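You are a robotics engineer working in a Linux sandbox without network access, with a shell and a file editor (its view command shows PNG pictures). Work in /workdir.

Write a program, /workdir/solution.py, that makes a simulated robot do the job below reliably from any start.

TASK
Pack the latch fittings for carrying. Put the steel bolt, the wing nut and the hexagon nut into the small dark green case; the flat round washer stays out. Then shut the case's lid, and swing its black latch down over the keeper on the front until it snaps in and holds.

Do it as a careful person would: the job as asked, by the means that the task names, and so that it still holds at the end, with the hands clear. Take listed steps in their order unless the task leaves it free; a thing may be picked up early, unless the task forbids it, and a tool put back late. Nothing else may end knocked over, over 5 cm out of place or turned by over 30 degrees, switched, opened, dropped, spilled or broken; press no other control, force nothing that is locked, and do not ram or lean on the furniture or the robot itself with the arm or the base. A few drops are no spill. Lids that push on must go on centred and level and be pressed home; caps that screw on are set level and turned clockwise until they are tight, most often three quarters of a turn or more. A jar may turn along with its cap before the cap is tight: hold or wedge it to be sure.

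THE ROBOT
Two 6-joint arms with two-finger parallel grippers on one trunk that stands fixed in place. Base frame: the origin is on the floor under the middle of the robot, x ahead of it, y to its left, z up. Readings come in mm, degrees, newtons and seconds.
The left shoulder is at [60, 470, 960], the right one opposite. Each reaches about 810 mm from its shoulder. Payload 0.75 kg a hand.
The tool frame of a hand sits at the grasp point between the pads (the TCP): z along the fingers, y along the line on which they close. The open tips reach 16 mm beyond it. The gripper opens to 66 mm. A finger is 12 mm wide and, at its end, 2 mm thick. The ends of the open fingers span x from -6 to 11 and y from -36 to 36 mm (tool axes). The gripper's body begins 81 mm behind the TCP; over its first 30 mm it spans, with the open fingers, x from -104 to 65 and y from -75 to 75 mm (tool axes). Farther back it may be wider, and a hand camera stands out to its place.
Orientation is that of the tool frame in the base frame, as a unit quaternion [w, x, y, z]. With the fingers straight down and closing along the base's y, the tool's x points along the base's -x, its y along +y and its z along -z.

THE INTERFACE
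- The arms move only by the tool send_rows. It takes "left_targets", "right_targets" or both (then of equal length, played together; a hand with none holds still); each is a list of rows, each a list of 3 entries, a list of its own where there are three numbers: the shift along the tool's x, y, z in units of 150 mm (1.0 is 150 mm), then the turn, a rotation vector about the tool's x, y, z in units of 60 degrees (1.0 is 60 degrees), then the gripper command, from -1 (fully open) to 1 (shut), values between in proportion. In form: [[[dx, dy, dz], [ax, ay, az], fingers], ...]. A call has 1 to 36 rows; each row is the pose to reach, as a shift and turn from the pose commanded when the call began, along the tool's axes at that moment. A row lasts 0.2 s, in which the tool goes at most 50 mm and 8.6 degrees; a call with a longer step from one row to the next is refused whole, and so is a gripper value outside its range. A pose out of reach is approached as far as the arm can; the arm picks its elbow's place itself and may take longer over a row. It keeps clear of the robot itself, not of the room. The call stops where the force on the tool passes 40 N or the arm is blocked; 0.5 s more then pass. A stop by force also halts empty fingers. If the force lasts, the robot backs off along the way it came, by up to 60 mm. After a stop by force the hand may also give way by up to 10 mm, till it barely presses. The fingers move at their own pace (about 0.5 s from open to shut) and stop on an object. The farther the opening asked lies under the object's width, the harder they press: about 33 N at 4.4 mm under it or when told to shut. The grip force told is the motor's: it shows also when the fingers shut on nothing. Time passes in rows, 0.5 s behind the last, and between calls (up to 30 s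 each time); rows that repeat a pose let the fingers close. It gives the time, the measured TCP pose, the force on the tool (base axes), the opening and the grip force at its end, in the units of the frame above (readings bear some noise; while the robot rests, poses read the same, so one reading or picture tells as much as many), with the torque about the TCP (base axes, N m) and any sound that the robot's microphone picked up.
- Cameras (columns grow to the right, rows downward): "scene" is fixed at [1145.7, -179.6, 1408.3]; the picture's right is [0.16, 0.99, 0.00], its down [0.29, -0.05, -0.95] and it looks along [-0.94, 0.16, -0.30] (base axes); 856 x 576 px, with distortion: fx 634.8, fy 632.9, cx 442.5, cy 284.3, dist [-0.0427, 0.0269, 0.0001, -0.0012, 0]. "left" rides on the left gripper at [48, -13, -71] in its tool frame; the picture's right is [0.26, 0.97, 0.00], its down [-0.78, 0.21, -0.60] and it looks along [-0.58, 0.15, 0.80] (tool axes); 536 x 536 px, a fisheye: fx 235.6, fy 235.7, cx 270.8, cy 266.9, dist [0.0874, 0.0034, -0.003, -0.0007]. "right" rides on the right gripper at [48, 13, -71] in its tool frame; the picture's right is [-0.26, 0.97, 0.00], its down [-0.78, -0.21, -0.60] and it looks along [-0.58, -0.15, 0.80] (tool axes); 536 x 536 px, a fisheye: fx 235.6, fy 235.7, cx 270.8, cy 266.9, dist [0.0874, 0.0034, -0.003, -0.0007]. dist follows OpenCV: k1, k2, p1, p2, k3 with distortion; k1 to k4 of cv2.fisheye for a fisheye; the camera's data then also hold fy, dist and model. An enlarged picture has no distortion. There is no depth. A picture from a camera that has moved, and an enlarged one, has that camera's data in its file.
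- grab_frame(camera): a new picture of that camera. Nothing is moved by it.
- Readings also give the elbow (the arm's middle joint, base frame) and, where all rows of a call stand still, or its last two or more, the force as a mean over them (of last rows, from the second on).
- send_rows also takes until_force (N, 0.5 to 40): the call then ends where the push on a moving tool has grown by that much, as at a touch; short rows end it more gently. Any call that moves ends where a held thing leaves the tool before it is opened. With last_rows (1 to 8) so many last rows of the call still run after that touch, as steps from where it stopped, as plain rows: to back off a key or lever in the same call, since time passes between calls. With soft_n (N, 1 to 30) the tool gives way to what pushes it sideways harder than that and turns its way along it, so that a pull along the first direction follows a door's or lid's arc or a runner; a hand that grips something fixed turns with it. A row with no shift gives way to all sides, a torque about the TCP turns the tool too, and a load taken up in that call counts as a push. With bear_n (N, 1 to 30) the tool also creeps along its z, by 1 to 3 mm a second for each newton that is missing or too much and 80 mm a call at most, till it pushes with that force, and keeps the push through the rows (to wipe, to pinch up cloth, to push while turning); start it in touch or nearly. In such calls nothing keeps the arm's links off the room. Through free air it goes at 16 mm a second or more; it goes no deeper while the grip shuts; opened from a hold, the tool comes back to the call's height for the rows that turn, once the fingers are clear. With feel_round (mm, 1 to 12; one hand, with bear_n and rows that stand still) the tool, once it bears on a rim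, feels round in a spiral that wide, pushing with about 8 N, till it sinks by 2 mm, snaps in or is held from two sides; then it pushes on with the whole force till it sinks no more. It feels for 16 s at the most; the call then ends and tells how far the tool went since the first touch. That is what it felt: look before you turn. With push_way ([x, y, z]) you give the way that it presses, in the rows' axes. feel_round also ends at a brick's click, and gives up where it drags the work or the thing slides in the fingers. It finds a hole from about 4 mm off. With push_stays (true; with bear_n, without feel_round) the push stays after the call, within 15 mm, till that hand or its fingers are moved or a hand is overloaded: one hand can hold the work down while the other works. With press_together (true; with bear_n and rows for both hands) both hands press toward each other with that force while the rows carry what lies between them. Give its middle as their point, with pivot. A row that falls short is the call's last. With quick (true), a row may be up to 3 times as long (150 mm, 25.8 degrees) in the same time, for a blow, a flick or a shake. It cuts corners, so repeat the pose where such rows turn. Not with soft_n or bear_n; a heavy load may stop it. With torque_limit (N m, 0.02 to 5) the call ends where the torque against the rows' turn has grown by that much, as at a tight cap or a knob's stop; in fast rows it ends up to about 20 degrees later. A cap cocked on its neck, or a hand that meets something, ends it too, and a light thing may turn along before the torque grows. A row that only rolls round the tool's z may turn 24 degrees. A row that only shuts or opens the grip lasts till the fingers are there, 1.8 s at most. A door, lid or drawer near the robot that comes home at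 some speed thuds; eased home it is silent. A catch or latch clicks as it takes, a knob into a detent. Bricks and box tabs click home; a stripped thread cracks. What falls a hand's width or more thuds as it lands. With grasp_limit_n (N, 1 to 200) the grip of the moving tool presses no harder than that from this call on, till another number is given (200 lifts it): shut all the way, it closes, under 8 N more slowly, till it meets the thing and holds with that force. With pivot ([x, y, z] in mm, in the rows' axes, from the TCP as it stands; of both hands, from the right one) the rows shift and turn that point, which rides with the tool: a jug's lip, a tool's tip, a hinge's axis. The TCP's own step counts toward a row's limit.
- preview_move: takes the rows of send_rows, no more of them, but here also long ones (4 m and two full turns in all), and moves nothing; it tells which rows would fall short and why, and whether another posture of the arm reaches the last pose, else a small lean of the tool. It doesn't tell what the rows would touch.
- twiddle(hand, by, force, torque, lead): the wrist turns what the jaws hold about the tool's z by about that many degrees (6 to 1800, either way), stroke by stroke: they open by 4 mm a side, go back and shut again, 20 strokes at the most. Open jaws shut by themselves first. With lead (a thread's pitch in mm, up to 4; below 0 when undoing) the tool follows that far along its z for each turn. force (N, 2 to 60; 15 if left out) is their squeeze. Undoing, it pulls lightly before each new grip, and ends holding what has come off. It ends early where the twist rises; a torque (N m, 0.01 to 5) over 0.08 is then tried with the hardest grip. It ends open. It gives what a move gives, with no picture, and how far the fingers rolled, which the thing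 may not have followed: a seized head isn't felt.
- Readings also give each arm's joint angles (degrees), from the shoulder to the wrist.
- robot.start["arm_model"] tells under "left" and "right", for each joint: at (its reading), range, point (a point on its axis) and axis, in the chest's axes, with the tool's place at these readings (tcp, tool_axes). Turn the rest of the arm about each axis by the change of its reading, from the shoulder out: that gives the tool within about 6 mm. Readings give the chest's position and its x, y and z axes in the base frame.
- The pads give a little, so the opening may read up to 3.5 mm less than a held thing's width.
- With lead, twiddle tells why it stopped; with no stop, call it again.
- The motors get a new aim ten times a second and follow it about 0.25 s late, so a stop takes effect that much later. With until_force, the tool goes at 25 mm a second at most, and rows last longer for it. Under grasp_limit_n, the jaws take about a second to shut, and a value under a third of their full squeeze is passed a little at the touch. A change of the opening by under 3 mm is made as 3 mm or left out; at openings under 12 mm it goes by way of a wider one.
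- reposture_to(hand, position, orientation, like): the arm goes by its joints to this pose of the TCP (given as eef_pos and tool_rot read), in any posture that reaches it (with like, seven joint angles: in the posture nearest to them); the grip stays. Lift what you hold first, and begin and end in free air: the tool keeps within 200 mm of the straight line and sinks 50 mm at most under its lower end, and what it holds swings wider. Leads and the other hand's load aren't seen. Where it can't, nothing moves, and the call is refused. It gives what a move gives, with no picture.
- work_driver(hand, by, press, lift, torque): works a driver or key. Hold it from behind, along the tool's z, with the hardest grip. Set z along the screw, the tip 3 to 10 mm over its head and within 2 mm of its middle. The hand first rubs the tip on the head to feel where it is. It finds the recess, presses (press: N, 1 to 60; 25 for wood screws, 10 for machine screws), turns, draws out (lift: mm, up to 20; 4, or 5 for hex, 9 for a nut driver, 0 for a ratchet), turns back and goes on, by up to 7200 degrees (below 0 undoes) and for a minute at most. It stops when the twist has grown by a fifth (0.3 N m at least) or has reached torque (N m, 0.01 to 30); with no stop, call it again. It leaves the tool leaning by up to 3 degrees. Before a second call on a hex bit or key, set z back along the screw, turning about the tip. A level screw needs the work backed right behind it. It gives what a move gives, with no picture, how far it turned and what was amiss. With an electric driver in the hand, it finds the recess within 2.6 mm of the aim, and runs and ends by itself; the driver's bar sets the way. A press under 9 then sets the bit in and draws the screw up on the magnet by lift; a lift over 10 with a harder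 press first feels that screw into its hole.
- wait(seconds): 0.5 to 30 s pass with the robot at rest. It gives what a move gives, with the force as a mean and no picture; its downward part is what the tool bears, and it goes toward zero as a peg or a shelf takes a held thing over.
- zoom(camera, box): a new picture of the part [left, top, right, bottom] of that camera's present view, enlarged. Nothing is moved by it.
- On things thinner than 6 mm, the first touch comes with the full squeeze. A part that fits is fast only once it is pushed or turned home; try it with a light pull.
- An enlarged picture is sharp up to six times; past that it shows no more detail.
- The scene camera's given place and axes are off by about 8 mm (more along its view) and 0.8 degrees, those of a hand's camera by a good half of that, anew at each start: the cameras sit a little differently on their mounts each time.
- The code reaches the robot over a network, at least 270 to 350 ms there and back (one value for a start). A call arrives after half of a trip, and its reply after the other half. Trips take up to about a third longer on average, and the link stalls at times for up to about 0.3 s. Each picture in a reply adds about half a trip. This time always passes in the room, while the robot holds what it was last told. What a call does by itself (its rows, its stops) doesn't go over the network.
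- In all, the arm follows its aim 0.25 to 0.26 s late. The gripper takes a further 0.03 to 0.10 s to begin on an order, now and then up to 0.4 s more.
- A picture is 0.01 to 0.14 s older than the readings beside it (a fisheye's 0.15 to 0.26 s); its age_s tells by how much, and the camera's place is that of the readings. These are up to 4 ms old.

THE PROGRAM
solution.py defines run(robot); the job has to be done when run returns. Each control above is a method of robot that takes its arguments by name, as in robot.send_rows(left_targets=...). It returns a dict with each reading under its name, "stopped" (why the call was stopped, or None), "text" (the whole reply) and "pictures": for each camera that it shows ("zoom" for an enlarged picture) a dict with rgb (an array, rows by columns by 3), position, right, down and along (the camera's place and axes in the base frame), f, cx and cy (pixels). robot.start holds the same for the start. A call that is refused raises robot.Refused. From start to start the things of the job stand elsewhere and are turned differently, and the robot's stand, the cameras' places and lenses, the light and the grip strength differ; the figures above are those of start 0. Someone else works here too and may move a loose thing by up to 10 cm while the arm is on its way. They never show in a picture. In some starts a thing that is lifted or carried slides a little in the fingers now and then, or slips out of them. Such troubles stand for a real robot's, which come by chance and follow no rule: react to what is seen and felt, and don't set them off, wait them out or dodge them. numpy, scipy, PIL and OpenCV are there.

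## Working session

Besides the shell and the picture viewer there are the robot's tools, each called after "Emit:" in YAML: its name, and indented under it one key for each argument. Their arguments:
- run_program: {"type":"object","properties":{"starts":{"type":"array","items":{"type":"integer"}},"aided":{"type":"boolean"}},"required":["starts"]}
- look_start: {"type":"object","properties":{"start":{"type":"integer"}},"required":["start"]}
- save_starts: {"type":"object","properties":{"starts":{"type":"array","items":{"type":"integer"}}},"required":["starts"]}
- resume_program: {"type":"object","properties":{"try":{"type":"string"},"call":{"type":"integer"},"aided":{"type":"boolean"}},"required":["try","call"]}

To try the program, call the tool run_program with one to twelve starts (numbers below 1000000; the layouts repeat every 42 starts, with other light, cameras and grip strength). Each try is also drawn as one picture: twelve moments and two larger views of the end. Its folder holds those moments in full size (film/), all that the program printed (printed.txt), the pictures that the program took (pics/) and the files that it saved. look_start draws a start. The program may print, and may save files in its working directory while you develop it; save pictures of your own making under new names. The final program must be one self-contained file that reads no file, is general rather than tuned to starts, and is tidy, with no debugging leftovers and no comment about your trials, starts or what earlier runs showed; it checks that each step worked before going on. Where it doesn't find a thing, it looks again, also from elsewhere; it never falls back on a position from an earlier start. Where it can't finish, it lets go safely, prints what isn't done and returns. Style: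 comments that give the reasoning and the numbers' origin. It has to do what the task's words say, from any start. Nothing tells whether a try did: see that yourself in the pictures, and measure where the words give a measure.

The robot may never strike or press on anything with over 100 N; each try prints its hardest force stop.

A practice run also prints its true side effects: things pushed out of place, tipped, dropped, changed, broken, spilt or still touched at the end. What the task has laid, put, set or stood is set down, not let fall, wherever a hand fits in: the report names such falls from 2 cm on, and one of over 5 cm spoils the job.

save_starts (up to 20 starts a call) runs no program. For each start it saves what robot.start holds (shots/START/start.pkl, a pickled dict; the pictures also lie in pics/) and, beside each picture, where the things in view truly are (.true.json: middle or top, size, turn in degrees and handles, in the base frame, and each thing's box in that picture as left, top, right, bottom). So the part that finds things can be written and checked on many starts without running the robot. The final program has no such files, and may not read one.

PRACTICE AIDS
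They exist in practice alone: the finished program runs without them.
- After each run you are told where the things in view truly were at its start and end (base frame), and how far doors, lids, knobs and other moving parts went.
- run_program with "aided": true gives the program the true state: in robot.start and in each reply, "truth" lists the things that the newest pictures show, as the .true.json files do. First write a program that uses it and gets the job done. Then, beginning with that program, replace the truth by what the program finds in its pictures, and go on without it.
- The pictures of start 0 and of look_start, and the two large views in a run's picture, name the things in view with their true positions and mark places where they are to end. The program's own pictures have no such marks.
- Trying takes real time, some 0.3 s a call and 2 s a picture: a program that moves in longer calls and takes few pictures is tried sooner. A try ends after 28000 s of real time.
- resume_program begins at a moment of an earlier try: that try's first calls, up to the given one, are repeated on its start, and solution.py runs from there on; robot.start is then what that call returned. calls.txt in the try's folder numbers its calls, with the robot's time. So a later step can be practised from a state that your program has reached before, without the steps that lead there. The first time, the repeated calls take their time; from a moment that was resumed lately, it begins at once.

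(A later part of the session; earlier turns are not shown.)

View /tmp/m.png

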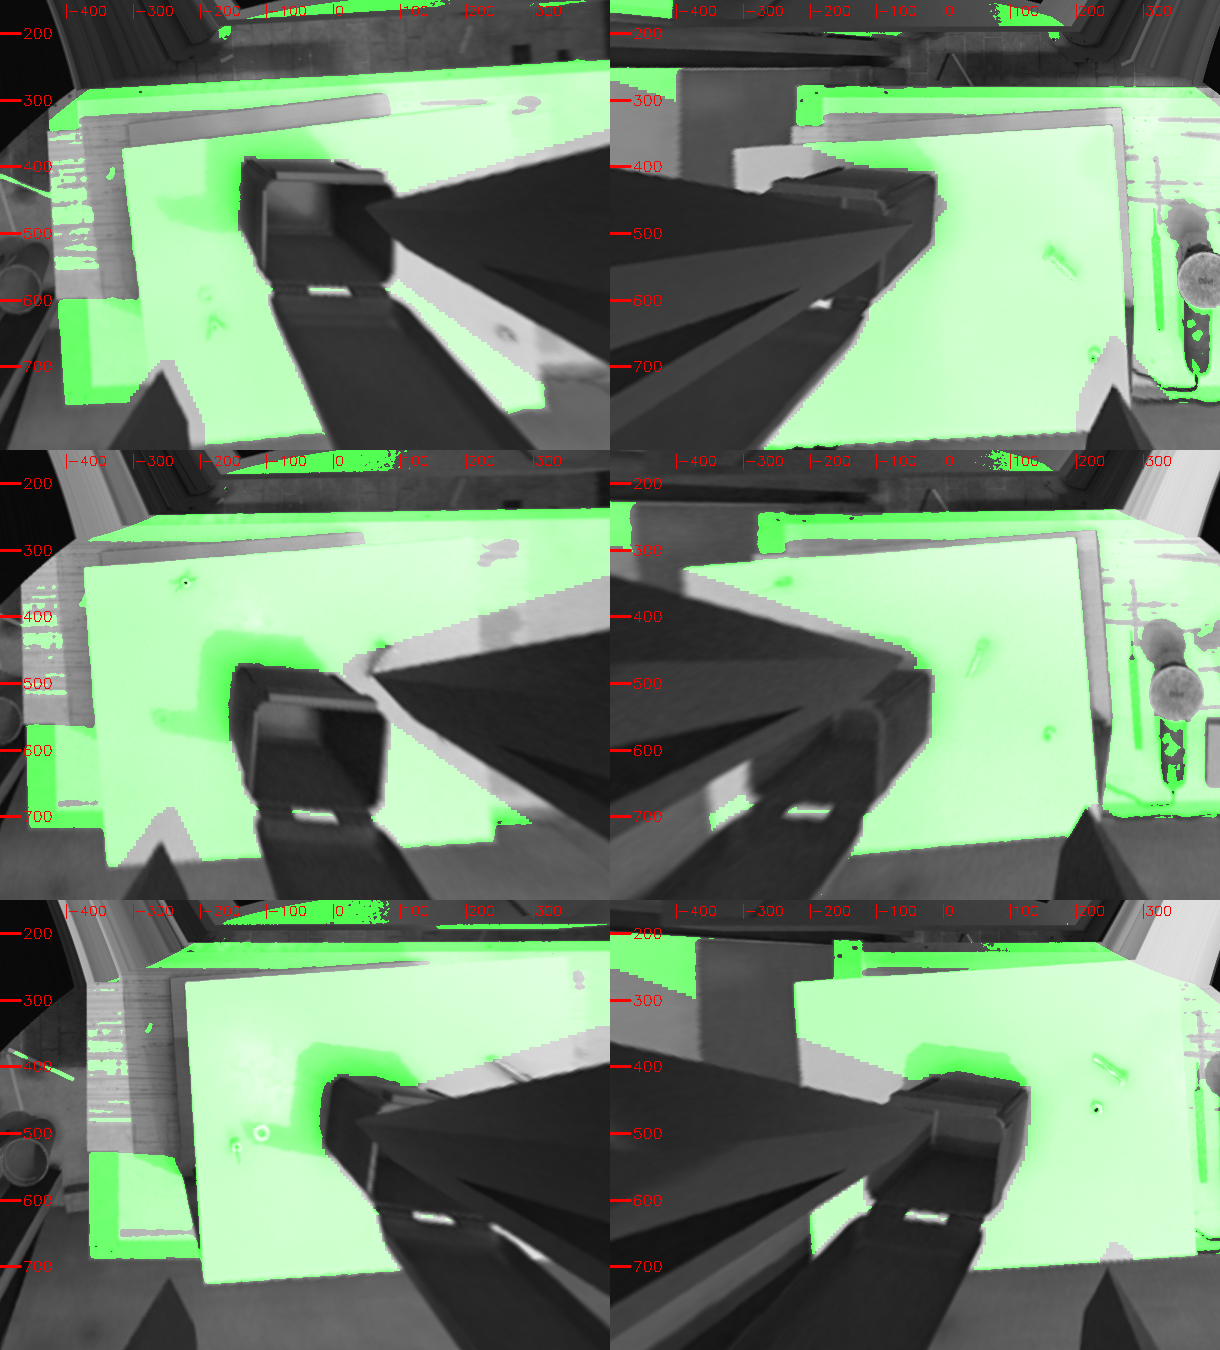

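```bash
cd /workdir && ls && wc -l src/*.py dev/*.py && cat dev/build.sh
```

```text
dev
pics
runs
shots
solution.py
src
start0
   242 src/a_geometry.py
   219 src/b_vision.py
   231 src/b_x_parts.py
   136 src/c_room.py
   179 src/c_x_plan.py
    79 src/c_y_close.py
   215 src/d_robot.py
   390 src/e_job.py
    95 src/f_close.py
    17 src/g_main.py
     2 dev/_snap.py
    61 dev/armerr.py
    23 dev/armfit.py
    53 dev/base.py
     6 dev/calls.py
    61 dev/devlog.py
    11 dev/ds.py
    10 dev/exp1.py
    22 dev/exp10.py
    26 dev/exp11.py
    30 dev/exp12.py
    31 dev/exp13.py
    10 dev/exp14.py
     8 dev/exp15.py
     9 dev/exp16.py
     3 dev/exp17.py
    22 dev/exp2.py
    18 dev/exp3.py
    21 dev/exp4.py
    41 dev/exp5.py
    50 dev/exp6.py
    15 dev/exp7.py
    13 dev/exp8.py
    19 dev/exp9.py
    65 dev/fitcase.py
    51 dev/fitfinger.py
     5 dev/full.py
    85 dev/geo.py
    20 dev/grid.py
    20 dev/lag2.py
    29 dev/lag3.py
     8 dev/latchm.py
    12 dev/lay.py
    14 dev/mont.py
    13 dev/rows.py
    18 dev/show_fits.py
     3 dev/snap.py
    28 dev/stiff.py
    13 dev/stiff2.py
    28 dev/t_case.py
    11 dev/t_close.py
    54 dev/t_dims.py
    12 dev/t_edge.py
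    13 dev/t_false.py
    10 dev/t_fitvar.py
    16 dev/t_fp.py
    19 dev/t_fp2.py
    17 dev/t_fp3.py
    24 dev/t_hold.py
    11 dev/t_lag.py
    18 dev/t_lid.py
    12 dev/t_marks.py
    12 dev/t_match.py
    23 dev/t_plan.py
    13 dev/t_stall.py
    22 dev/t_stop.py
    39 dev/t_stop2.py
     9 dev/t_white.py
    12 dev/table.py
    19 dev/zooms.py
  3146 total
#!/bin/sh
cd /workdir && cat src/*.py "$@" > solution.py && python -c "import ast;ast.parse(open('solution.py').read())"
```

```bash
cd /workdir && cat src/a_geometry.py src/b_vision.py
```

```text
import cv2
import numpy as np
from scipy.spatial import ConvexHull
from scipy.spatial.transform import Rotation

# ---------------------------------------------------------------------------
# Frames and shapes. Lengths are in mm, angles in degrees.
# ---------------------------------------------------------------------------

BOARD_Z = 921.0     # top of the white work board; each look corrects the hand's height over it
UP = np.array([0.0, 0.0, 1.0])


def turn(vector):
    return cv2.Rodrigues(np.radians(np.asarray(vector, float)))[0]


def turn_between(start, end):
    """The rotation vector (base axes) that takes one orientation to another."""
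    return Rotation.from_matrix(end @ start.T).as_rotvec(degrees=True)


def yaw_of(R):
    return np.degrees(np.arctan2(R[1, 0], R[0, 0]))


def unit(v):
    v = np.asarray(v, float)
    return v / (np.linalg.norm(v, axis=-1, keepdims=True) + 1e-12)


def wrap(angle, period=360.0):
    return (angle + period / 2) % period - period / 2


class Pose:
    """A rigid frame: origin p, axes R (as columns)."""

    def __init__(self, p, R):
        self.p, self.R = np.array(p, float), np.array(R, float)

    @staticmethod
    def on_board(place):
        """The frame of a thing that stands on the board at (x, y, yaw)."""
        return Pose([place[0], place[1], BOARD_Z], turn([0, 0, place[2]]))

    def __matmul__(self, other):
        return Pose(self.out(other.p), self.R @ other.R)

    def inverse(self):
        return Pose(-self.p @ self.R, self.R.T)

    def out(self, points):
        return np.asarray(points, float) @ self.R.T + self.p

    def into(self, points):
        return (np.asarray(points, float) - self.p) @ self.R

    def shifted(self, shift):
        return Pose(self.p + shift, self.R)

    def nudged(self, twist):
        """Shifted by twist[:3] and turned about its own origin by twist[3:]."""
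        return Pose(self.p + twist[:3], turn(twist[3:6]) @ self.R)

    def twist_to(self, other):
        return np.r_[other.p - self.p, turn_between(self.R, other.R)]


class Solid:
    """A convex piece of a model, able to tell its outline from any viewpoint."""

    def __init__(self, points):
        self.points = np.asarray(points, float)
        hull = ConvexHull(self.points)
        self.faces = hull.equations
        self.planes = np.unique(hull.equations.round(4), axis=0)
        edges = np.array([(corners[k - 1], corners[k - 2], i, j)
                          for i, (corners, beside) in enumerate(zip(hull.simplices, hull.neighbors))
                          for k, j in enumerate(beside)
                          if j > i and self.faces[i, :3] @ self.faces[j, :3] < 0.99999])
        self.ends, self.sides = self.points[edges[:, :2]], edges[:, 2:]

    def rim(self, eye, step, creases=False):
        """Points on the outline (and on sharp creases that face the eye), with the direction along
        it and the one out of the piece."""
        facing = (self.faces[:, :3] @ eye + self.faces[:, 3] > 0)[self.sides]
        on_rim = facing[:, 0] != facing[:, 1]
        if creases:
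            on_rim |= facing.all(1) & (np.prod(self.faces[self.sides, :3], 1).sum(1) < 0.6)
        ends, sides = self.ends[on_rim], self.sides[on_rim]
        reach = np.r_[0, np.cumsum(np.linalg.norm(ends[:, 1] - ends[:, 0], axis=1))]
        at = np.arange(step / 2, reach[-1], step)
        edge = np.searchsorted(reach, at) - 1
        along = unit(ends[edge, 1] - ends[edge, 0])
        points = ends[edge, 0] + along * (at - reach[edge])[:, None]
        outward = unit(np.cross(along, points - eye))
        outward *= np.sign(np.sum(outward * self.faces[sides[edge], :3].sum(1), 1))[:, None]
        return points, along, outward

    def entry(self, eye, points):
        """Where the ray from the eye through each point enters the piece: 1 at the point, inf if it misses."""
        rate = (points - eye) @ self.planes[:, :3].T
        at = -(self.planes[:, :3] @ eye + self.planes[:, 3]) / np.where(np.abs(rate) < 1e-9, 1e-9, rate)
        enters = np.where(rate < 0, at, 0).max(1)
        return np.where(enters < np.where(rate >= 0, at, np.inf).min(1), enters, np.inf)


def first_entry(solids, eye, points):
    return np.min([np.full(len(points), np.inf)] + [s.entry(eye, points) for s in solids], axis=0)


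def outline(solids, eye, step):
    """The outline of several pieces together, as an array of (point, along, outward)."""
    pieces = []
    for solid in solids:
        rim = np.stack(solid.rim(eye, step), 1)
        others = [s for s in solids if s is not solid]
        pieces.append(rim[np.isinf(first_entry(others, eye, rim[:, 0] + 0.3 * step * rim[:, 2]))])
    return np.concatenate(pieces)


def box(x0, x1, y0, y1, z0, z1):
    return np.array([(x, y, z) for x in (x0, x1) for y in (y0, y1) for z in (z0, z1)], float)


def block_distance(points, sides, radius=0.0):
    """How far points lie outside a block (x from, x to, y from, ...) with rounded edges; negative inside."""
    beyond = [np.abs(points[..., k] - (low + high) / 2) - ((high - low) / 2 - radius)
              for k, (low, high) in enumerate(zip(sides[0::2], sides[1::2]))]
    outside = np.sqrt(sum(np.maximum(b, 0) ** 2 for b in beyond))
    return outside + np.minimum(np.maximum.reduce(beyond), 0) - radius


def rounded_rectangle(x0, x1, half_width, radius, z):
    y = half_width - radius
    corners = ((x1 - radius, y, 0), (x0 + radius, y, 90), (x0 + radius, -y, 180), (x1 - radius, -y, 270))
    return [(cx + radius * np.cos(a), cy + radius * np.sin(a), z)
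            for cx, cy, start in corners for a in np.radians(start + np.linspace(0, 90, 5))]


def shell(z_rim, z_end, taper, fillet):
    """One half of the case: a rounded tray that narrows from its rim to its closed end."""
    points = rounded_rectangle(-55.6, 65, 75.1, 14.5, z_rim)
    for a in np.radians([0, 30, 60, 90]):
        cut = fillet * (1 - np.cos(a))
        z = z_end + np.sign(z_rim - z_end) * fillet * (1 - np.sin(a))
        points += rounded_rectangle(-55.6 + taper + cut, 65 - taper - cut, 75.1 - taper - cut, 14.5 - cut, z)
    return np.array(points)


# The case, measured on enlarged pictures. Its frame stands on the board under its middle, with x
# from the keeper to the hinge. Lid and latch are given as they lie when shut.
HINGE = np.array([69.0, 0.0, 76.0])
LATCH_PIVOT = np.array([-61.0, 0.0, 86.0])
LID_OPEN, LATCH_OPEN = 105.0, 80.0
RIM_Z, LID_TOP_Z, FLOOR_Z = 75.0, 101.0, 3.0
BODY = [Solid(p) for p in (
    shell(RIM_Z, 0, 5.3, 7.4),
    box(-65, -50, -63, 63, 64, RIM_Z),              # the keeper
    box(-43, 53, -77.6, 77.6, 63.5, RIM_Z),         # ledges along the sides
    box(-56, -50, 63, 67.5, 12, 62), box(-56, -50, -67.5, -63, 12, 62))]   # ribs on the front
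LID = [shell(75.8, LID_TOP_Z, 6.6, 12), box(-64.6, -50, -21.5, 21.5, 81, 90)]
LATCH = [box(-71, -67.3, -16, 16, 43, 87.5), box(-67.3, -57.5, -16, 16, 56, 59)]


def lid_frame(lid):
    R = turn([0, lid, 0])
    return Pose(HINGE - R @ HINGE, R)


def latch_frame(lid, latch):
    R = turn([0, latch, 0])
    return lid_frame(lid) @ Pose(LATCH_PIVOT - R @ LATCH_PIVOT, R)


def case_solids(lid):
    return BODY + [Solid(lid_frame(lid).out(p)) for p in LID]


def latch_solids(lid, latch):
    return [Solid(latch_frame(lid, latch).out(p)) for p in LATCH]


# A finger in the tool frame, measured on the hand cameras' pictures: sections (z, x from, x to,
# y from, y to), with y counted outward from the pad. The middle of the tips lies beside the TCP.
FINGER = np.array([(16, -0.1, 9.8, 0.2, 1.9), (-24, -14, 18.5, 3.6, 19.3), (-54, -26, 27, 4, 27), (-70, -26, 24, 4, 27)])
TIP = np.array([4.9, 0.0, 16.0])
FULL_GAP = 66.0


def finger_solids(gap, sections):
    return [Solid([(x, side * (gap / 2 + y), z) for z, x0, x1, y0, y1 in sections for x in (x0, x1) for y in (y0, y1)])
            for side in (1, -1)]


# ---------------------------------------------------------------------------
# The arms: links of 306, 300 and 200 mm with a spherical wrist, as in the robot's arm model.
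# Joint angles are counted as for the right arm; the third, fixed joint is left out.
# ---------------------------------------------------------------------------

SHOULDER = {"left": np.array([60.0, 470.0, 960.0]), "right": np.array([60.0, -470.0, 960.0])}
UPPER_ARM, FOREARM, WRIST_TO_TCP = np.array([60.0, 0.0, 300.0]), 300.0, 200.0
TOOL_ON_WRIST = np.array([[0.0, 0, 1], [0, 1, 0], [-1, 0, 0]])


def forward(hand, q):
    """The tool's pose, and the axis and a point of each joint."""
    p, R, axes, points = SHOULDER[hand], np.eye(3), [], []
    links = ((2, q[0], 0), (1, q[1], UPPER_ARM), (1, q[2] - 90, [FOREARM, 0, 0]),
             (0, q[3], 0), (1, q[4], 0), (0, q[5], [WRIST_TO_TCP, 0, 0]))
    for axis, angle, link in links:
        axes.append(R[:, axis])
        points.append(p)
        R = R @ turn(np.eye(3)[axis] * angle)
        p = p + R @ (np.zeros(3) + link)
    return Pose(p, R @ TOOL_ON_WRIST), np.array(axes), np.array(points)


def inverse(hand, pose):
    """Joint angles for a pose (elbow up, wrist bent down), and how much shorter the arm is than when
    straight. A pose out of reach is approached as far as the elbow's end allows."""
    wrist = pose.p - WRIST_TO_TCP * pose.R[:, 2] - SHOULDER[hand]
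    upper, span = np.linalg.norm(UPPER_ARM), np.linalg.norm(wrist)
    spare = upper + FOREARM - span
    span = min(span, upper + FOREARM - 6)
    rise = np.degrees(np.arctan2(wrist[2], np.hypot(wrist[0], wrist[1])))
    at_shoulder = np.degrees(np.arccos(np.clip((upper ** 2 + span ** 2 - FOREARM ** 2) / (2 * upper * span), -1, 1)))
    at_wrist = np.degrees(np.arccos(np.clip((FOREARM ** 2 + span ** 2 - upper ** 2) / (2 * FOREARM * span), -1, 1)))
    q0 = np.degrees(np.arctan2(wrist[1], wrist[0]))
    q1 = np.degrees(np.arctan2(UPPER_ARM[2], UPPER_ARM[0])) - rise - at_shoulder
    forearm_dip = at_wrist - rise
    M = (turn([0, 0, q0]) @ turn([0, forearm_dip, 0])).T @ pose.R @ TOOL_ON_WRIST.T
    wrist_angles = np.degrees([np.arctan2(M[1, 0], -M[2, 0]), np.arccos(np.clip(M[0, 0], -1, 1)),
                               np.arctan2(M[0, 1], M[0, 2])])
    return np.r_[q0, q1, forearm_dip - q1 + 90, wrist_angles], spare


def joint_jacobian(hand, q):
    """How a degree at each joint shifts (mm) and turns (degrees) the tool."""
    tool, axes, points = forward(hand, q)
    return np.r_[np.radians(np.cross(axes, tool.p - points)).T, axes.T]


# ---------------------------------------------------------------------------
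# Pictures, and fitting a model's edges to them
# ---------------------------------------------------------------------------

class Picture:
    """A hand camera's picture (fisheye, or an enlarged part without distortion), in the camera's frame."""

    def __init__(self, data):
        self.rgb = np.asarray(data["rgb"], np.float32)
        self.focal = np.array([data["f"], data.get("fy", data["f"])], float)
        self.centre = np.array([data["cx"], data["cy"]], float)
        self.bend = np.array(data["dist"], float) if data.get("model") == "fisheye" else None
        axes = np.array([data["right"], data["down"], data["along"]], float).T
        self.told = Pose(data["position"], Rotation.from_matrix(axes).as_matrix())
        self.size = np.array(self.rgb.shape[1::-1])

    def _stretch(self, angle):
        return 1 + sum(k * angle ** (2 * i + 2) for i, k in enumerate(self.bend))

    def pixels(self, points):
        if self.bend is None:
            return self.centre + self.focal * points[..., :2] / np.maximum(points[..., 2:], 1e-3)
        side = np.maximum(np.linalg.norm(points[..., :2], axis=-1, keepdims=True), 1e-9)
        angle = np.minimum(np.arctan2(side, points[..., 2:]), 1.6)
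        return self.centre + self.focal * points[..., :2] / side * angle * self._stretch(angle)

    def rays(self, pixels):
        xy = (np.asarray(pixels, float) - self.centre) / self.focal
        if self.bend is None:
            return unit(np.concatenate([xy, np.ones_like(xy[..., :1])], -1))
        angle = radius = np.maximum(np.linalg.norm(xy, axis=-1, keepdims=True), 1e-9)
        for _ in range(8):
            angle = radius / self._stretch(angle)
        return np.concatenate([xy / radius * np.sin(angle), np.cos(angle)], -1)

    def shows(self, pixels, border=4):
        inside = np.all((pixels > border) & (pixels < self.size - 1 - border), axis=-1)
        if self.bend is not None:       # the fisheye's round image ends 1.21 focal lengths from its middle
            inside &= np.linalg.norm(pixels - self.centre, axis=-1) < 1.21 * self.focal[0] - border
        return inside


def sample(image, pixels):
    pixels = np.asarray(pixels, np.float32)
    if pixels.size == 0:
        return np.zeros(pixels.shape[:-1] + image.shape[2:], image.dtype)
    rows = pixels.reshape(-1, pixels.shape[-2], 2)
    values = cv2.remap(image, rows, None, cv2.INTER_LINEAR, borderMode=cv2.BORDER_REPLICATE)
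    return values.reshape(pixels.shape[:-1] + image.shape[2:])


def blurred(image, sigma):
    return cv2.GaussianBlur(image, (0, 0), sigma)


def drawn(picture, view, edges):
    """Pixels of edge points and their outward directions; `view` takes the model into the camera's frame."""
    at = picture.pixels(view.out(edges[:, 0]))
    along = unit(picture.pixels(view.out(edges[:, 0] + 0.1 * edges[:, 1])) - at)
    normal = along[:, ::-1] * [1, -1]
    outward = picture.pixels(view.out(edges[:, 0] + 0.1 * edges[:, 2])) - at
    return at, normal * np.sign(np.sum(normal * outward, 1))[:, None]


class Fit:
    """Fits parameters so that a model's edges lie on a picture's edges, within a Gaussian prior.

    view_of(params) is the model's frame as the camera sees it, edges_of(params) gives its visible
    edges, and strength(pixels, normals) tells how much a place looks like such an edge (over 1: it
    does). The search across each edge narrows through `reaches` (pixels). Neighbouring edge points
    err together, so all of them count as no more than `worth` measurements.
    """

    def __init__(self, picture, view_of, edges_of, strength, prior, covariance, start, reaches, worth=40):
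        self.params = np.array(start, float)
        self.covariance, self.found, self.seen = covariance, 0, 0
        weight = np.linalg.inv(covariance)
        for reach in reaches:
            edges = edges_of(self.params)
            if len(edges) < 10:
                self.found = 0
                return
            at, normal = drawn(picture, view_of(self.params), edges)
            steps = np.linspace(-reach, reach, 8 * int(np.ceil(min(reach, 6))) + 1)
            score = strength(at[:, None] + steps[:, None] * normal[:, None], normal[:, None])
            best = (score * (1 - 0.4 * (steps / reach) ** 2)).argmax(1)
            miss = steps[best]
            visible = picture.shows(at)
            usable = visible & (score.max(1) > 1) & (np.abs(miss) < reach)
            slope = np.stack([np.sum((picture.pixels(view_of(self.params + d).out(edges[:, 0])) - at) * normal, 1)
                              for d in 0.01 * np.eye(len(prior))], 1) / 0.01
            trust = min(1.0, worth / max(usable.sum(), 1)) / (0.25 * reach) ** 2
            change = np.zeros(len(prior))
            for _ in range(4):
                w = trust * usable / (1 + ((miss - slope @ change) / (0.4 * reach)) ** 2) ** 2
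                self.covariance = np.linalg.inv(weight + slope.T @ (slope * w[:, None]))
                change = self.covariance @ (slope.T @ (w * miss) + weight @ (prior - self.params))
            self.params += change
            self.pixels = at
            self.on_edge = usable & (np.abs(miss - slope @ change) < 0.5 * reach)
            self.found, self.seen = int(self.on_edge.sum()), int(visible.sum())
        self.surprise = float((self.params - prior) @ weight @ (self.params - prior))

    @property
    def share(self):
        return self.found / max(self.seen, 1)


def grid(*axes):
    return np.stack(np.meshgrid(*axes, indexing="ij"), -1).reshape(-1, len(axes))


def fit_mount(picture, mount, gap):
    """The camera's true seat on the hand, from the outline of the dark fingertips before something pale."""
    gray = blurred(picture.rgb.mean(2), 0.7)
    tips = finger_solids(gap, FINGER[:2])

    def edges_of(params):
        edges = outline(tips, mount.p + params[:3], 1.0)
        return edges[edges[:, 0, 2] > -20]      # not the cut end of the model

    def strength(at, normal):
        return (sample(gray, at + normal) - sample(gray, at - normal)) / 15

    shifts = grid(*[np.arange(-14, 14.1, step) for step in (1, 1, 2)])
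    edges = edges_of(np.zeros(6))[::3]
    inside, outside = (sample(np.log(gray + 15), picture.pixels(mount.into(edges[:, 0] + d * edges[:, 2] - shifts[:, None])))
                       for d in (-1.2, 1.2))
    start = np.r_[shifts[np.clip(outside - inside, -0.5, 0.5).sum(1).argmax()], 0, 0, 0]
    spread = np.array([4, 4, 4, 0.3, 0.3, 0.3])     # the mounting tolerance that the robot's data sheet gives
    return Fit(picture, lambda params: mount.nudged(params).inverse(), edges_of, strength,
               np.zeros(6), np.diag(spread ** 2), start, (6, 4, 3, 2, 2))


class Sight:
    """A picture with the hand's reading and what is believed about that reading's error."""

    def __init__(self, picture, reading, mount, gap, error, covariance):
        self.picture, self.reading, self.mount, self.gap = picture, reading, mount, gap
        self.error, self.covariance = error, covariance
        self.fingers = finger_solids(gap, FINGER + [0, -1.5, 1.5, -1.5, 1.5]) + [Solid(box(-30, 30, -80, 80, -110, -64))]

    def camera(self, error=None):
        return self.reading.nudged(self.error if error is None else error) @ self.mount

    def view(self, params):
        """params: the reading's error (6), then a thing's place on the board (3)."""
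        return self.camera(params[:6]).inverse() @ Pose.on_board(params[6:9])

    def past_fingers(self, points):
        """Which points (camera frame) the hand itself doesn't hide."""
        return first_entry(self.fingers, self.mount.p, self.mount.out(points)) > 1

    def board_points(self, pixels, height=0.0):
        camera = self.camera()
        rays = self.picture.rays(pixels) @ camera.R.T
        return camera.p + rays * (camera.p[2] - BOARD_Z - height) / np.maximum(-rays[..., 2:], 0.02)

    def pixels(self, points):
        return self.picture.pixels(self.camera().into(points))

    def board_colour(self):
        """The colour that the white board has in this picture; where it is hidden, that of the pale room."""
        at = self.pixels(grid(np.arange(280, 660, 12), np.arange(-330, 330, 12), [BOARD_Z]))
        colours, everywhere = sample(self.picture.rgb, at[self.picture.shows(at)]), self.picture.rgb[::8, ::8].reshape(-1, 3)
        colours = colours[colours.sum(1) > 0.55 * np.percentile(everywhere.sum(1), 95)]
        colours = colours if len(colours) > 20 else everywhere
        level = colours.sum(1)
        return np.median(colours[level >= np.percentile(level, 60)], 0)

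    def greenness(self, least=1.17):
        """1 on the case's blue-green, 0 on greys and wood, whatever the camera's colour cast. Green is to
        red as 1.4 to 1 on the case, but as little as 1.1 where it is seen aslant and mirrors the room."""
        white = self.board_colour()
        r, g, b = np.moveaxis(blurred(self.picture.rgb, 0.9) * white.mean() / white + 4, 2, 0)
        return np.clip((np.minimum(g, 1.15 * b) / r - least) / 0.2, 0, 1).astype(np.float32)


def case_starts(sight, green, solids, around, yaws, reach):
    """The likeliest places of the case near a guess: green inside its outline and none outside."""
    soft = blurred(green, 2.5)
    shifts = grid(*[np.arange(-reach, reach + 1, 6)] * 2, [0])
    found = []
    for yaw in yaws:
        frame = Pose.on_board([*around, yaw])
        edges = outline(solids, frame.into(sight.camera().p), 10)
        inside, outside = (sight.pixels(frame.out(edges[:, 0] + d * edges[:, 2]) + shifts[:, None]) for d in (-7, 7))
        score = ((sample(soft, inside) - sample(soft, outside)) * sight.picture.shows(inside)).sum(1)
        found.append((score.max(), [*(around + shifts[score.argmax(), :2]), yaw]))
    return [place for _, place in sorted(found, reverse=True)[:2]]


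def fit_case(sight, lid, prior, covariance, search):
    """The best fit of the case's outline, near the prior or (with search) at any green patch."""
    picture, solids = sight.picture, case_solids(lid)
    green, faint, tone = sight.greenness(), sight.greenness(1.07), np.sqrt(blurred(picture.rgb, 0.6))

    def edges_of(params):
        view = sight.view(params)
        edges = outline(solids, view.inverse().p, 3.0)
        return edges[sight.past_fingers(view.out(edges[:, 0]))]

    def strength(at, normal):
        ends_here = np.clip(sample(faint, at - 3 * normal) - sample(faint, at + 2.5 * normal), 0, 0.6)
        return 5 * ends_here * np.linalg.norm(sample(tone, at + 0.75 * normal) - sample(tone, at - 0.75 * normal), axis=-1)

    if search:
        joined = cv2.morphologyEx((green > 0.6).astype(np.uint8), cv2.MORPH_OPEN, np.ones((5, 5)))
        count, _, stats, middles = cv2.connectedComponentsWithStats(cv2.dilate(joined, np.ones((9, 9))))
        patches = [i for i in 1 + np.argsort(-stats[1:, cv2.CC_STAT_AREA])[:3] if stats[i, cv2.CC_STAT_AREA] > 800]
        starts = [place for i in patches for place in case_starts(
            sight, green, solids, sight.board_points(middles[i], RIM_Z)[:2] - [30, 0], np.arange(-40, 41, 8), 130)]
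    else:
        starts = [prior[6:]] + case_starts(sight, green, solids, prior[6:8], [prior[8]], 24)
    fits = [Fit(picture, sight.view, edges_of, strength, prior, covariance, np.r_[prior[:6], start],
                (14, 10, 8, 6, 4, 3, 2, 2)) for start in starts]
    return max(fits, key=lambda fit: fit.found, default=None)
```

```bash
cd /workdir && cat src/b_x_parts.py
```

```text
# ---------------------------------------------------------------------------
# The fittings: their shapes, and finding them in pictures
# ---------------------------------------------------------------------------

def circle(radius, z, count=24):
    a = np.linspace(0, 2 * np.pi, count, endpoint=False)
    return np.c_[radius * np.cos(a), radius * np.sin(a), np.full(count, z)]


def hexagon(across_flats, z):
    return circle(across_flats / np.sqrt(3), z, 6)


class Shape:
    """A fitting in one of the ways it can rest.

    It is built round the z axis from convex pieces and a bore (radius, length), then turned by `lean`
    and set on z = 0, with the point `grip_at` up its axis over the origin. There it is gripped along
    y, where it is `width` wide. It looks the same every `period` degrees of yaw.
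    """

    def __init__(self, name, pieces, bore, lean, grip_at, width, period, toppled=False):
        R = Rotation.from_euler("xyz", lean, degrees=True).as_matrix()
        drop = min((piece @ R.T)[:, 2].min() for piece in pieces)
        self.name, self.bore, self.width, self.period, self.toppled = name, bore, width, period, toppled
        self.frame = Pose(-np.r_[grip_at * R[:2, 2], drop], R)
        self.solids = [Solid(self.frame.out(piece)) for piece in pieces]
        self.points = np.concatenate([np.r_[solid.points, solid.rim(1000 * UP, 6)[0]] for solid in self.solids])
        self.middle = self.frame.out(grip_at * UP)
        self.sides = tuple(np.c_[self.points.min(0), self.points.max(0)].ravel())

    def edges(self, eye, step):
        """The edges that show from this viewpoint, as an array of (point, along, outward)."""
        found = [np.stack(solid.rim(eye, step, creases=True), 1) for solid in self.solids]
        if self.bore:
            radius, length = self.bore
            outward = circle(1, 0, int(2 * np.pi * radius / step))
            mouth = length * (self.frame.into(eye)[2] > length / 2)
            found.append(np.stack([self.frame.out(radius * outward + mouth * UP),
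                                   np.cross(UP, outward) @ self.frame.R.T, outward @ self.frame.R.T], 1))
        found = np.concatenate(found)
        return found[first_entry(self.solids, eye, found[:, 0] + 0.3 * unit(eye - found[:, 0])) > 1]


# Sizes from enlarged pictures: an M10 bolt and nut, a wing nut 38 mm across and a washer 24 mm across.
BOLT = [np.r_[hexagon(17, 0), hexagon(17, 6.4)], np.r_[circle(4.7, 6.4), circle(4.7, 57.3)]]
NUT = [np.r_[hexagon(17, 0.4), hexagon(17, 7.7)]]
WING = np.r_[[(5.4, 9.1), (7.2, 1.5)], circle(3.7, 0, 16)[:, :2] + 15.3]
WING_NUT = [np.r_[circle(8, 0), circle(6, 8.5)]] + [
    np.array([(side * x, y, z) for x, z in WING for y in (-1.1, 1.1)]) for side in (1, -1)]
WASHER = [np.r_[circle(12.1, 0), circle(12.1, 2.5)]]
SHAPES = [Shape("bolt", BOLT, None, [94.5, 0, 90], 22, 10, 360),       # gripped at its centre of gravity
          Shape("wing nut", WING_NUT, (3.85, 8.5), [0, 0, 0], 5, 14, 180),
          Shape("wing nut", WING_NUT, (3.85, 8.5), [105, 0, 0], 5, 11, 360, toppled=True),
          Shape("nut", NUT, (4.35, 8.1), [0, 0, 0], 4, 17, 60),
          Shape("nut", NUT, (4.35, 8.1), [90, 0, 0], 4, 8, 180, toppled=True),
          Shape("washer", WASHER, (6.4, 2.5), [0, 0, 0], 1, 24, 1)]


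class Relief:
    """How much each spot of an enlarged picture looks like an edge of a given direction, from 0 to 1."""

    def __init__(self, picture, per_mm, blur):
        tone = blurred(np.log(picture.rgb.mean(2) + 10), blur * per_mm)
        # In units of the slope that a step of 10 % in brightness has after this blur.
        self.slope = np.dstack(np.gradient(tone)[::-1]) * (2.5 * blur * per_mm / 0.1)

    @staticmethod
    def rate(slope, normal):
        across = np.abs(np.sum(slope * normal, -1))
        along = np.abs(slope[..., 0] * normal[..., 1] - slope[..., 1] * normal[..., 0])
        return np.clip((across - 1.5 * along) / (0.5 + across), 0, 1)


class Part:
    """A fitting that rests at a place (x, y, yaw) on the board."""

    def __init__(self, shape, place):
        self.shape, self.name, self.place = shape, shape.name, np.array(place, float)
        self.frame = Pose.on_board(place)
        self.block = (self.frame, shape.sides)

    def distance(self, points):
        """How far points lie beside the part's rectangle, seen from above."""
        return block_distance((points[..., :2] - self.place[:2]) @ self.frame.R[:2, :2], self.shape.sides[:4])


class Match(Part):
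    """A shape fitted to an enlarged picture. Its score grows with the share of its edges that the
    picture bears out and with their length: the right shape gets 3.5 to 7, wrong ones under 3."""
    SURE = 3.2

    def __init__(self, sight, relief, per_mm, shape, start):
        def edges_of(params):
            view = sight.view(params)
            edges = shape.edges(view.inverse().p, 1.0)
            return edges[sight.past_fingers(view.out(edges[:, 0]))]

        def strength(at, normal):
            return np.sqrt(4 * np.abs(np.sum(sample(relief.slope, at) * normal, -1)))

        prior, covariance = np.r_[sight.error, start], np.diag(np.r_[np.zeros(6), 50, 50, 30] ** 2.0)
        covariance[:6, :6] = sight.covariance
        self.fit = Fit(sight.picture, sight.view, edges_of, strength, prior, covariance, prior,
                       per_mm * np.array([1.2, 0.9, 0.7, 0.6]), worth=8)
        super().__init__(shape, self.fit.params[6:])
        self.score, edges, view = 0.0, edges_of(self.fit.params), sight.view(self.fit.params)
        if self.fit.found and len(edges):
            at, normal = drawn(sight.picture, view, edges)
            rates = relief.rate(sample(relief.slope, at), normal) * sight.picture.shows(at)
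            # Chance alone gives a rate of 0.1. The plain outlines of toppled parts match by chance more often.
            self.score = float((rates.mean() - 0.1) * np.sqrt(len(rates))) - 0.8 * shape.toppled
            if shape.name == "bolt":        # any rod has two straight edges; the thread tells the bolt
                self.score += 1.0 if self.ripple(sight.picture, view) > 0.035 else -1.5

    def ripple(self, picture, view):
        """How strongly the brightness along the shank goes up and down at the thread's pitch of 1.5 mm."""
        eye = self.shape.frame.into(view.inverse().p)
        ring = circle(4.7, 0, 16)
        along = np.arange(12, 51, 0.25)
        lines = ring[ring[:, :2] @ unit(eye[:2]) > 2.5][:, None] + along[:, None] * UP
        tone = sample(np.log(picture.rgb.mean(2) + 10), picture.pixels(view.out(self.shape.frame.out(lines))))
        waves = (tone * np.exp(2j * np.pi * along / 1.5)).reshape(len(lines), -1, 12)      # two turns at a time
        return float(np.abs((waves[:, 1:] + waves[:, :-1]).mean(2) / 2).mean(1).max())


def oddness(sight, match):
    """How unlike bare steel on the plain board a match looks, in points of its score. Beside the board
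    lie tools whose edges fit by chance, and the case's corners can look like a nut."""
    picture, view = sight.picture, sight.view(match.fit.params)
    per_mm = picture.focal[0] / np.linalg.norm(view.p)
    outside = np.ones(picture.rgb.shape[:2], np.uint8)
    for solid in match.shape.solids:
        cv2.fillConvexPoly(outside, cv2.convexHull(picture.pixels(view.out(solid.points)).astype(np.int32)), 0)
    away, green = cv2.distanceTransform(outside, cv2.DIST_L2, 5) / per_mm, sight.greenness()
    own, round_it = away == 0, (away > 2.5) & (away < 16) & (cv2.dilate(green, np.ones((int(3 * per_mm) + 1,) * 2)) < 0.3)
    if own.sum() < 10 or round_it.sum() < 10 or green[own].mean() > 0.25:
        return np.inf
    colour = np.log(blurred(picture.rgb, 0.5 * per_mm) + 10)
    tone = colour.mean(2)
    tint = colour - tone[..., None]
    tint -= np.median(tint[round_it], 0)
    busy = np.linalg.norm(Relief(picture, per_mm, 0.4).slope[round_it], axis=1) > 0.6
    # Real fittings stay within these bounds: the share of other colours and of edges round them, and
    # how much more coloured and darker than the board they are.
    measures = [(np.abs(tint[round_it]).max(1) > 0.05).mean(), busy.mean(),
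                np.abs(np.median(tint[own], 0)).max(), np.median(tone[round_it]) - np.median(tone[own])]
    return float(np.maximum(measures - np.array([0.01, 0.12, 0.04, 0.5]), 0) @ [5, 8, 20, 5])


def match_shapes(sight, shapes, around, reach):
    """Each shape at its best place within `reach` mm of a spot on the board."""
    picture, camera = sight.picture, sight.camera()
    per_mm = picture.focal[0] / np.linalg.norm(camera.p - [*around, BOARD_Z])
    coarse, fine = Relief(picture, per_mm, 0.55), Relief(picture, per_mm, 0.3)     # coarse smooths a thread away
    # The search runs at 2 pixels a millimetre, on one map for each of 12 edge directions.
    scale, span, margin = 2 / per_mm, int(2 * reach), int(2 * reach) + 150
    slope = cv2.resize(coarse.slope, None, fx=scale, fy=scale, interpolation=cv2.INTER_AREA)
    maps = [np.pad(cv2.dilate(Relief.rate(slope, normal).astype(np.float32), np.ones((2, 2))), margin)
            for normal in circle(1, 0, 24)[:12, :2]]
    matches = []
    for shape in shapes:
        best, is_bolt = (-1, None), shape.name == "bolt"
        for yaw in np.arange(0, shape.period, 4 if is_bolt else 7.5):
            view = camera.inverse() @ Pose.on_board([*around, yaw])
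            at, normal = drawn(picture, view, shape.edges(view.inverse().p, 1.5))
            corners = np.round((at + 0.5) * scale).astype(int) + margin - span
            corners = np.clip(corners, 0, np.array(maps[0].shape[::-1]) - 2 * span - 1)
            kinds = np.round(np.degrees(np.arctan2(normal[:, 1], normal[:, 0])) / 15).astype(int) % 12
            score = sum(maps[k][y:y + 2 * span + 1, x:x + 2 * span + 1] for (x, y), k in zip(corners, kinds)) / len(at)
            if score.max() > best[0]:
                shift = (np.array(np.unravel_index(score.argmax(), score.shape))[::-1] - span) / scale
                spot = sight.board_points(picture.pixels(view.out(shape.middle)) + shift, shape.middle[2])
                best = (score.max(), [*spot[:2], yaw])
        matches.append(Match(sight, coarse if is_bolt else fine, per_mm, shape, best[1]))
    return matches


def recognise(sight, around, reach, on_board=True):
    """The fittings that an enlarged picture surely shows near a spot."""
    matches, found = match_shapes(sight, SHAPES, around, reach), []
    for match in matches:
        match.score -= oddness(sight, match) if on_board and match.score > Match.SURE else 0
    for match in sorted(matches, key=lambda match: -match.score):
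        if match.score > Match.SURE and not any(other.name == match.name or other.distance(match.place) < 4 for other in found):
            found.append(match)
    return found


class BoardMap:
    """A wide picture redrawn as a map of the board's plane, with what is white board and what is hidden."""
    CELL, CORNER, SIZE = 1.5, np.array([150.0, -500.0]), (450, 610)     # covers all that the arms can reach

    def __init__(self, sight, case, lid):
        points = np.c_[self.CORNER + self.CELL * grid(*map(np.arange, self.SIZE)), np.full(np.prod(self.SIZE), BOARD_Z)]
        points = points.reshape(*self.SIZE, 3)
        pixels = sight.pixels(points)
        colour = sample(sight.picture.rgb, pixels) / sight.board_colour()
        self.tone = np.log(colour.mean(2) + 0.05)

        few, eye = points[1::3, 1::3], sight.camera()
        clear = first_entry(case_solids(lid) + latch_solids(lid, LATCH_OPEN), case.into(eye.p), case.into(few.reshape(-1, 3))) > 1
        clear &= sight.past_fingers(eye.into(few.reshape(-1, 3)))
        clear = cv2.resize(clear.reshape(few.shape[:2]).astype(np.uint8), self.SIZE[::-1], interpolation=cv2.INTER_NEAREST)
        self.clear = (cv2.erode(clear, np.ones((7, 7))) > 0) & sight.picture.shows(pixels)
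        self.clear &= blurred(cv2.dilate(sample(sight.greenness(), pixels), np.ones((7, 7))), 1.0) < 0.3
        # Shadows darken the board to about half and leave it grey; the bench round it is wood.
        tint = blurred(np.log(colour + 0.05) - self.tone[..., None], 1.0)
        self.white = self.clear & (np.abs(tint).max(2) < 0.07) & (self.tone > np.log(0.4))

    def cells(self, points):
        return ((np.asarray(points)[..., :2] - self.CORNER) / self.CELL)[..., ::-1]

    def marks(self):
        """Places where something small lies on plain white board, the clearest first. A small thing
        has slopes of brightness in every direction; the edge of a shadow or of the board has one."""
        dx, dy = (slope * self.clear for slope in np.gradient(blurred(self.tone, 0.7)))
        xx, yy, xy = (blurred(product, 4.0) for product in (dx * dx, dy * dy, dx * dy))
        weakest = np.sqrt(np.maximum((xx + yy) / 2 - np.hypot((xx - yy) / 2, xy), 0))
        busy, found = np.hypot(dx, dy), []
        for peak in np.argwhere((weakest == cv2.dilate(weakest, np.ones((21, 21)))) & (weakest > 0.012)):
            spot = self.CORNER + self.CELL * peak
            rings = spot + np.concatenate([circle(radius, 0, 60)[:, :2] for radius in (24, 32, 40, 48)])
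            clear, white, around = (sample(layer.astype(np.float32), self.cells(rings))
                                    for layer in (self.clear, self.white, busy))
            if clear.mean() > 0.3 and white.sum() > 0.6 * clear.sum():
                clearness = weakest[tuple(peak)] / (0.005 + np.percentile(around[clear > 0.5], 85))
                found.append((clearness * white.sum() / clear.sum(), spot))
        return [spot for clearness, spot in sorted(found, key=lambda entry: -entry[0]) if clearness > 0.45]
```

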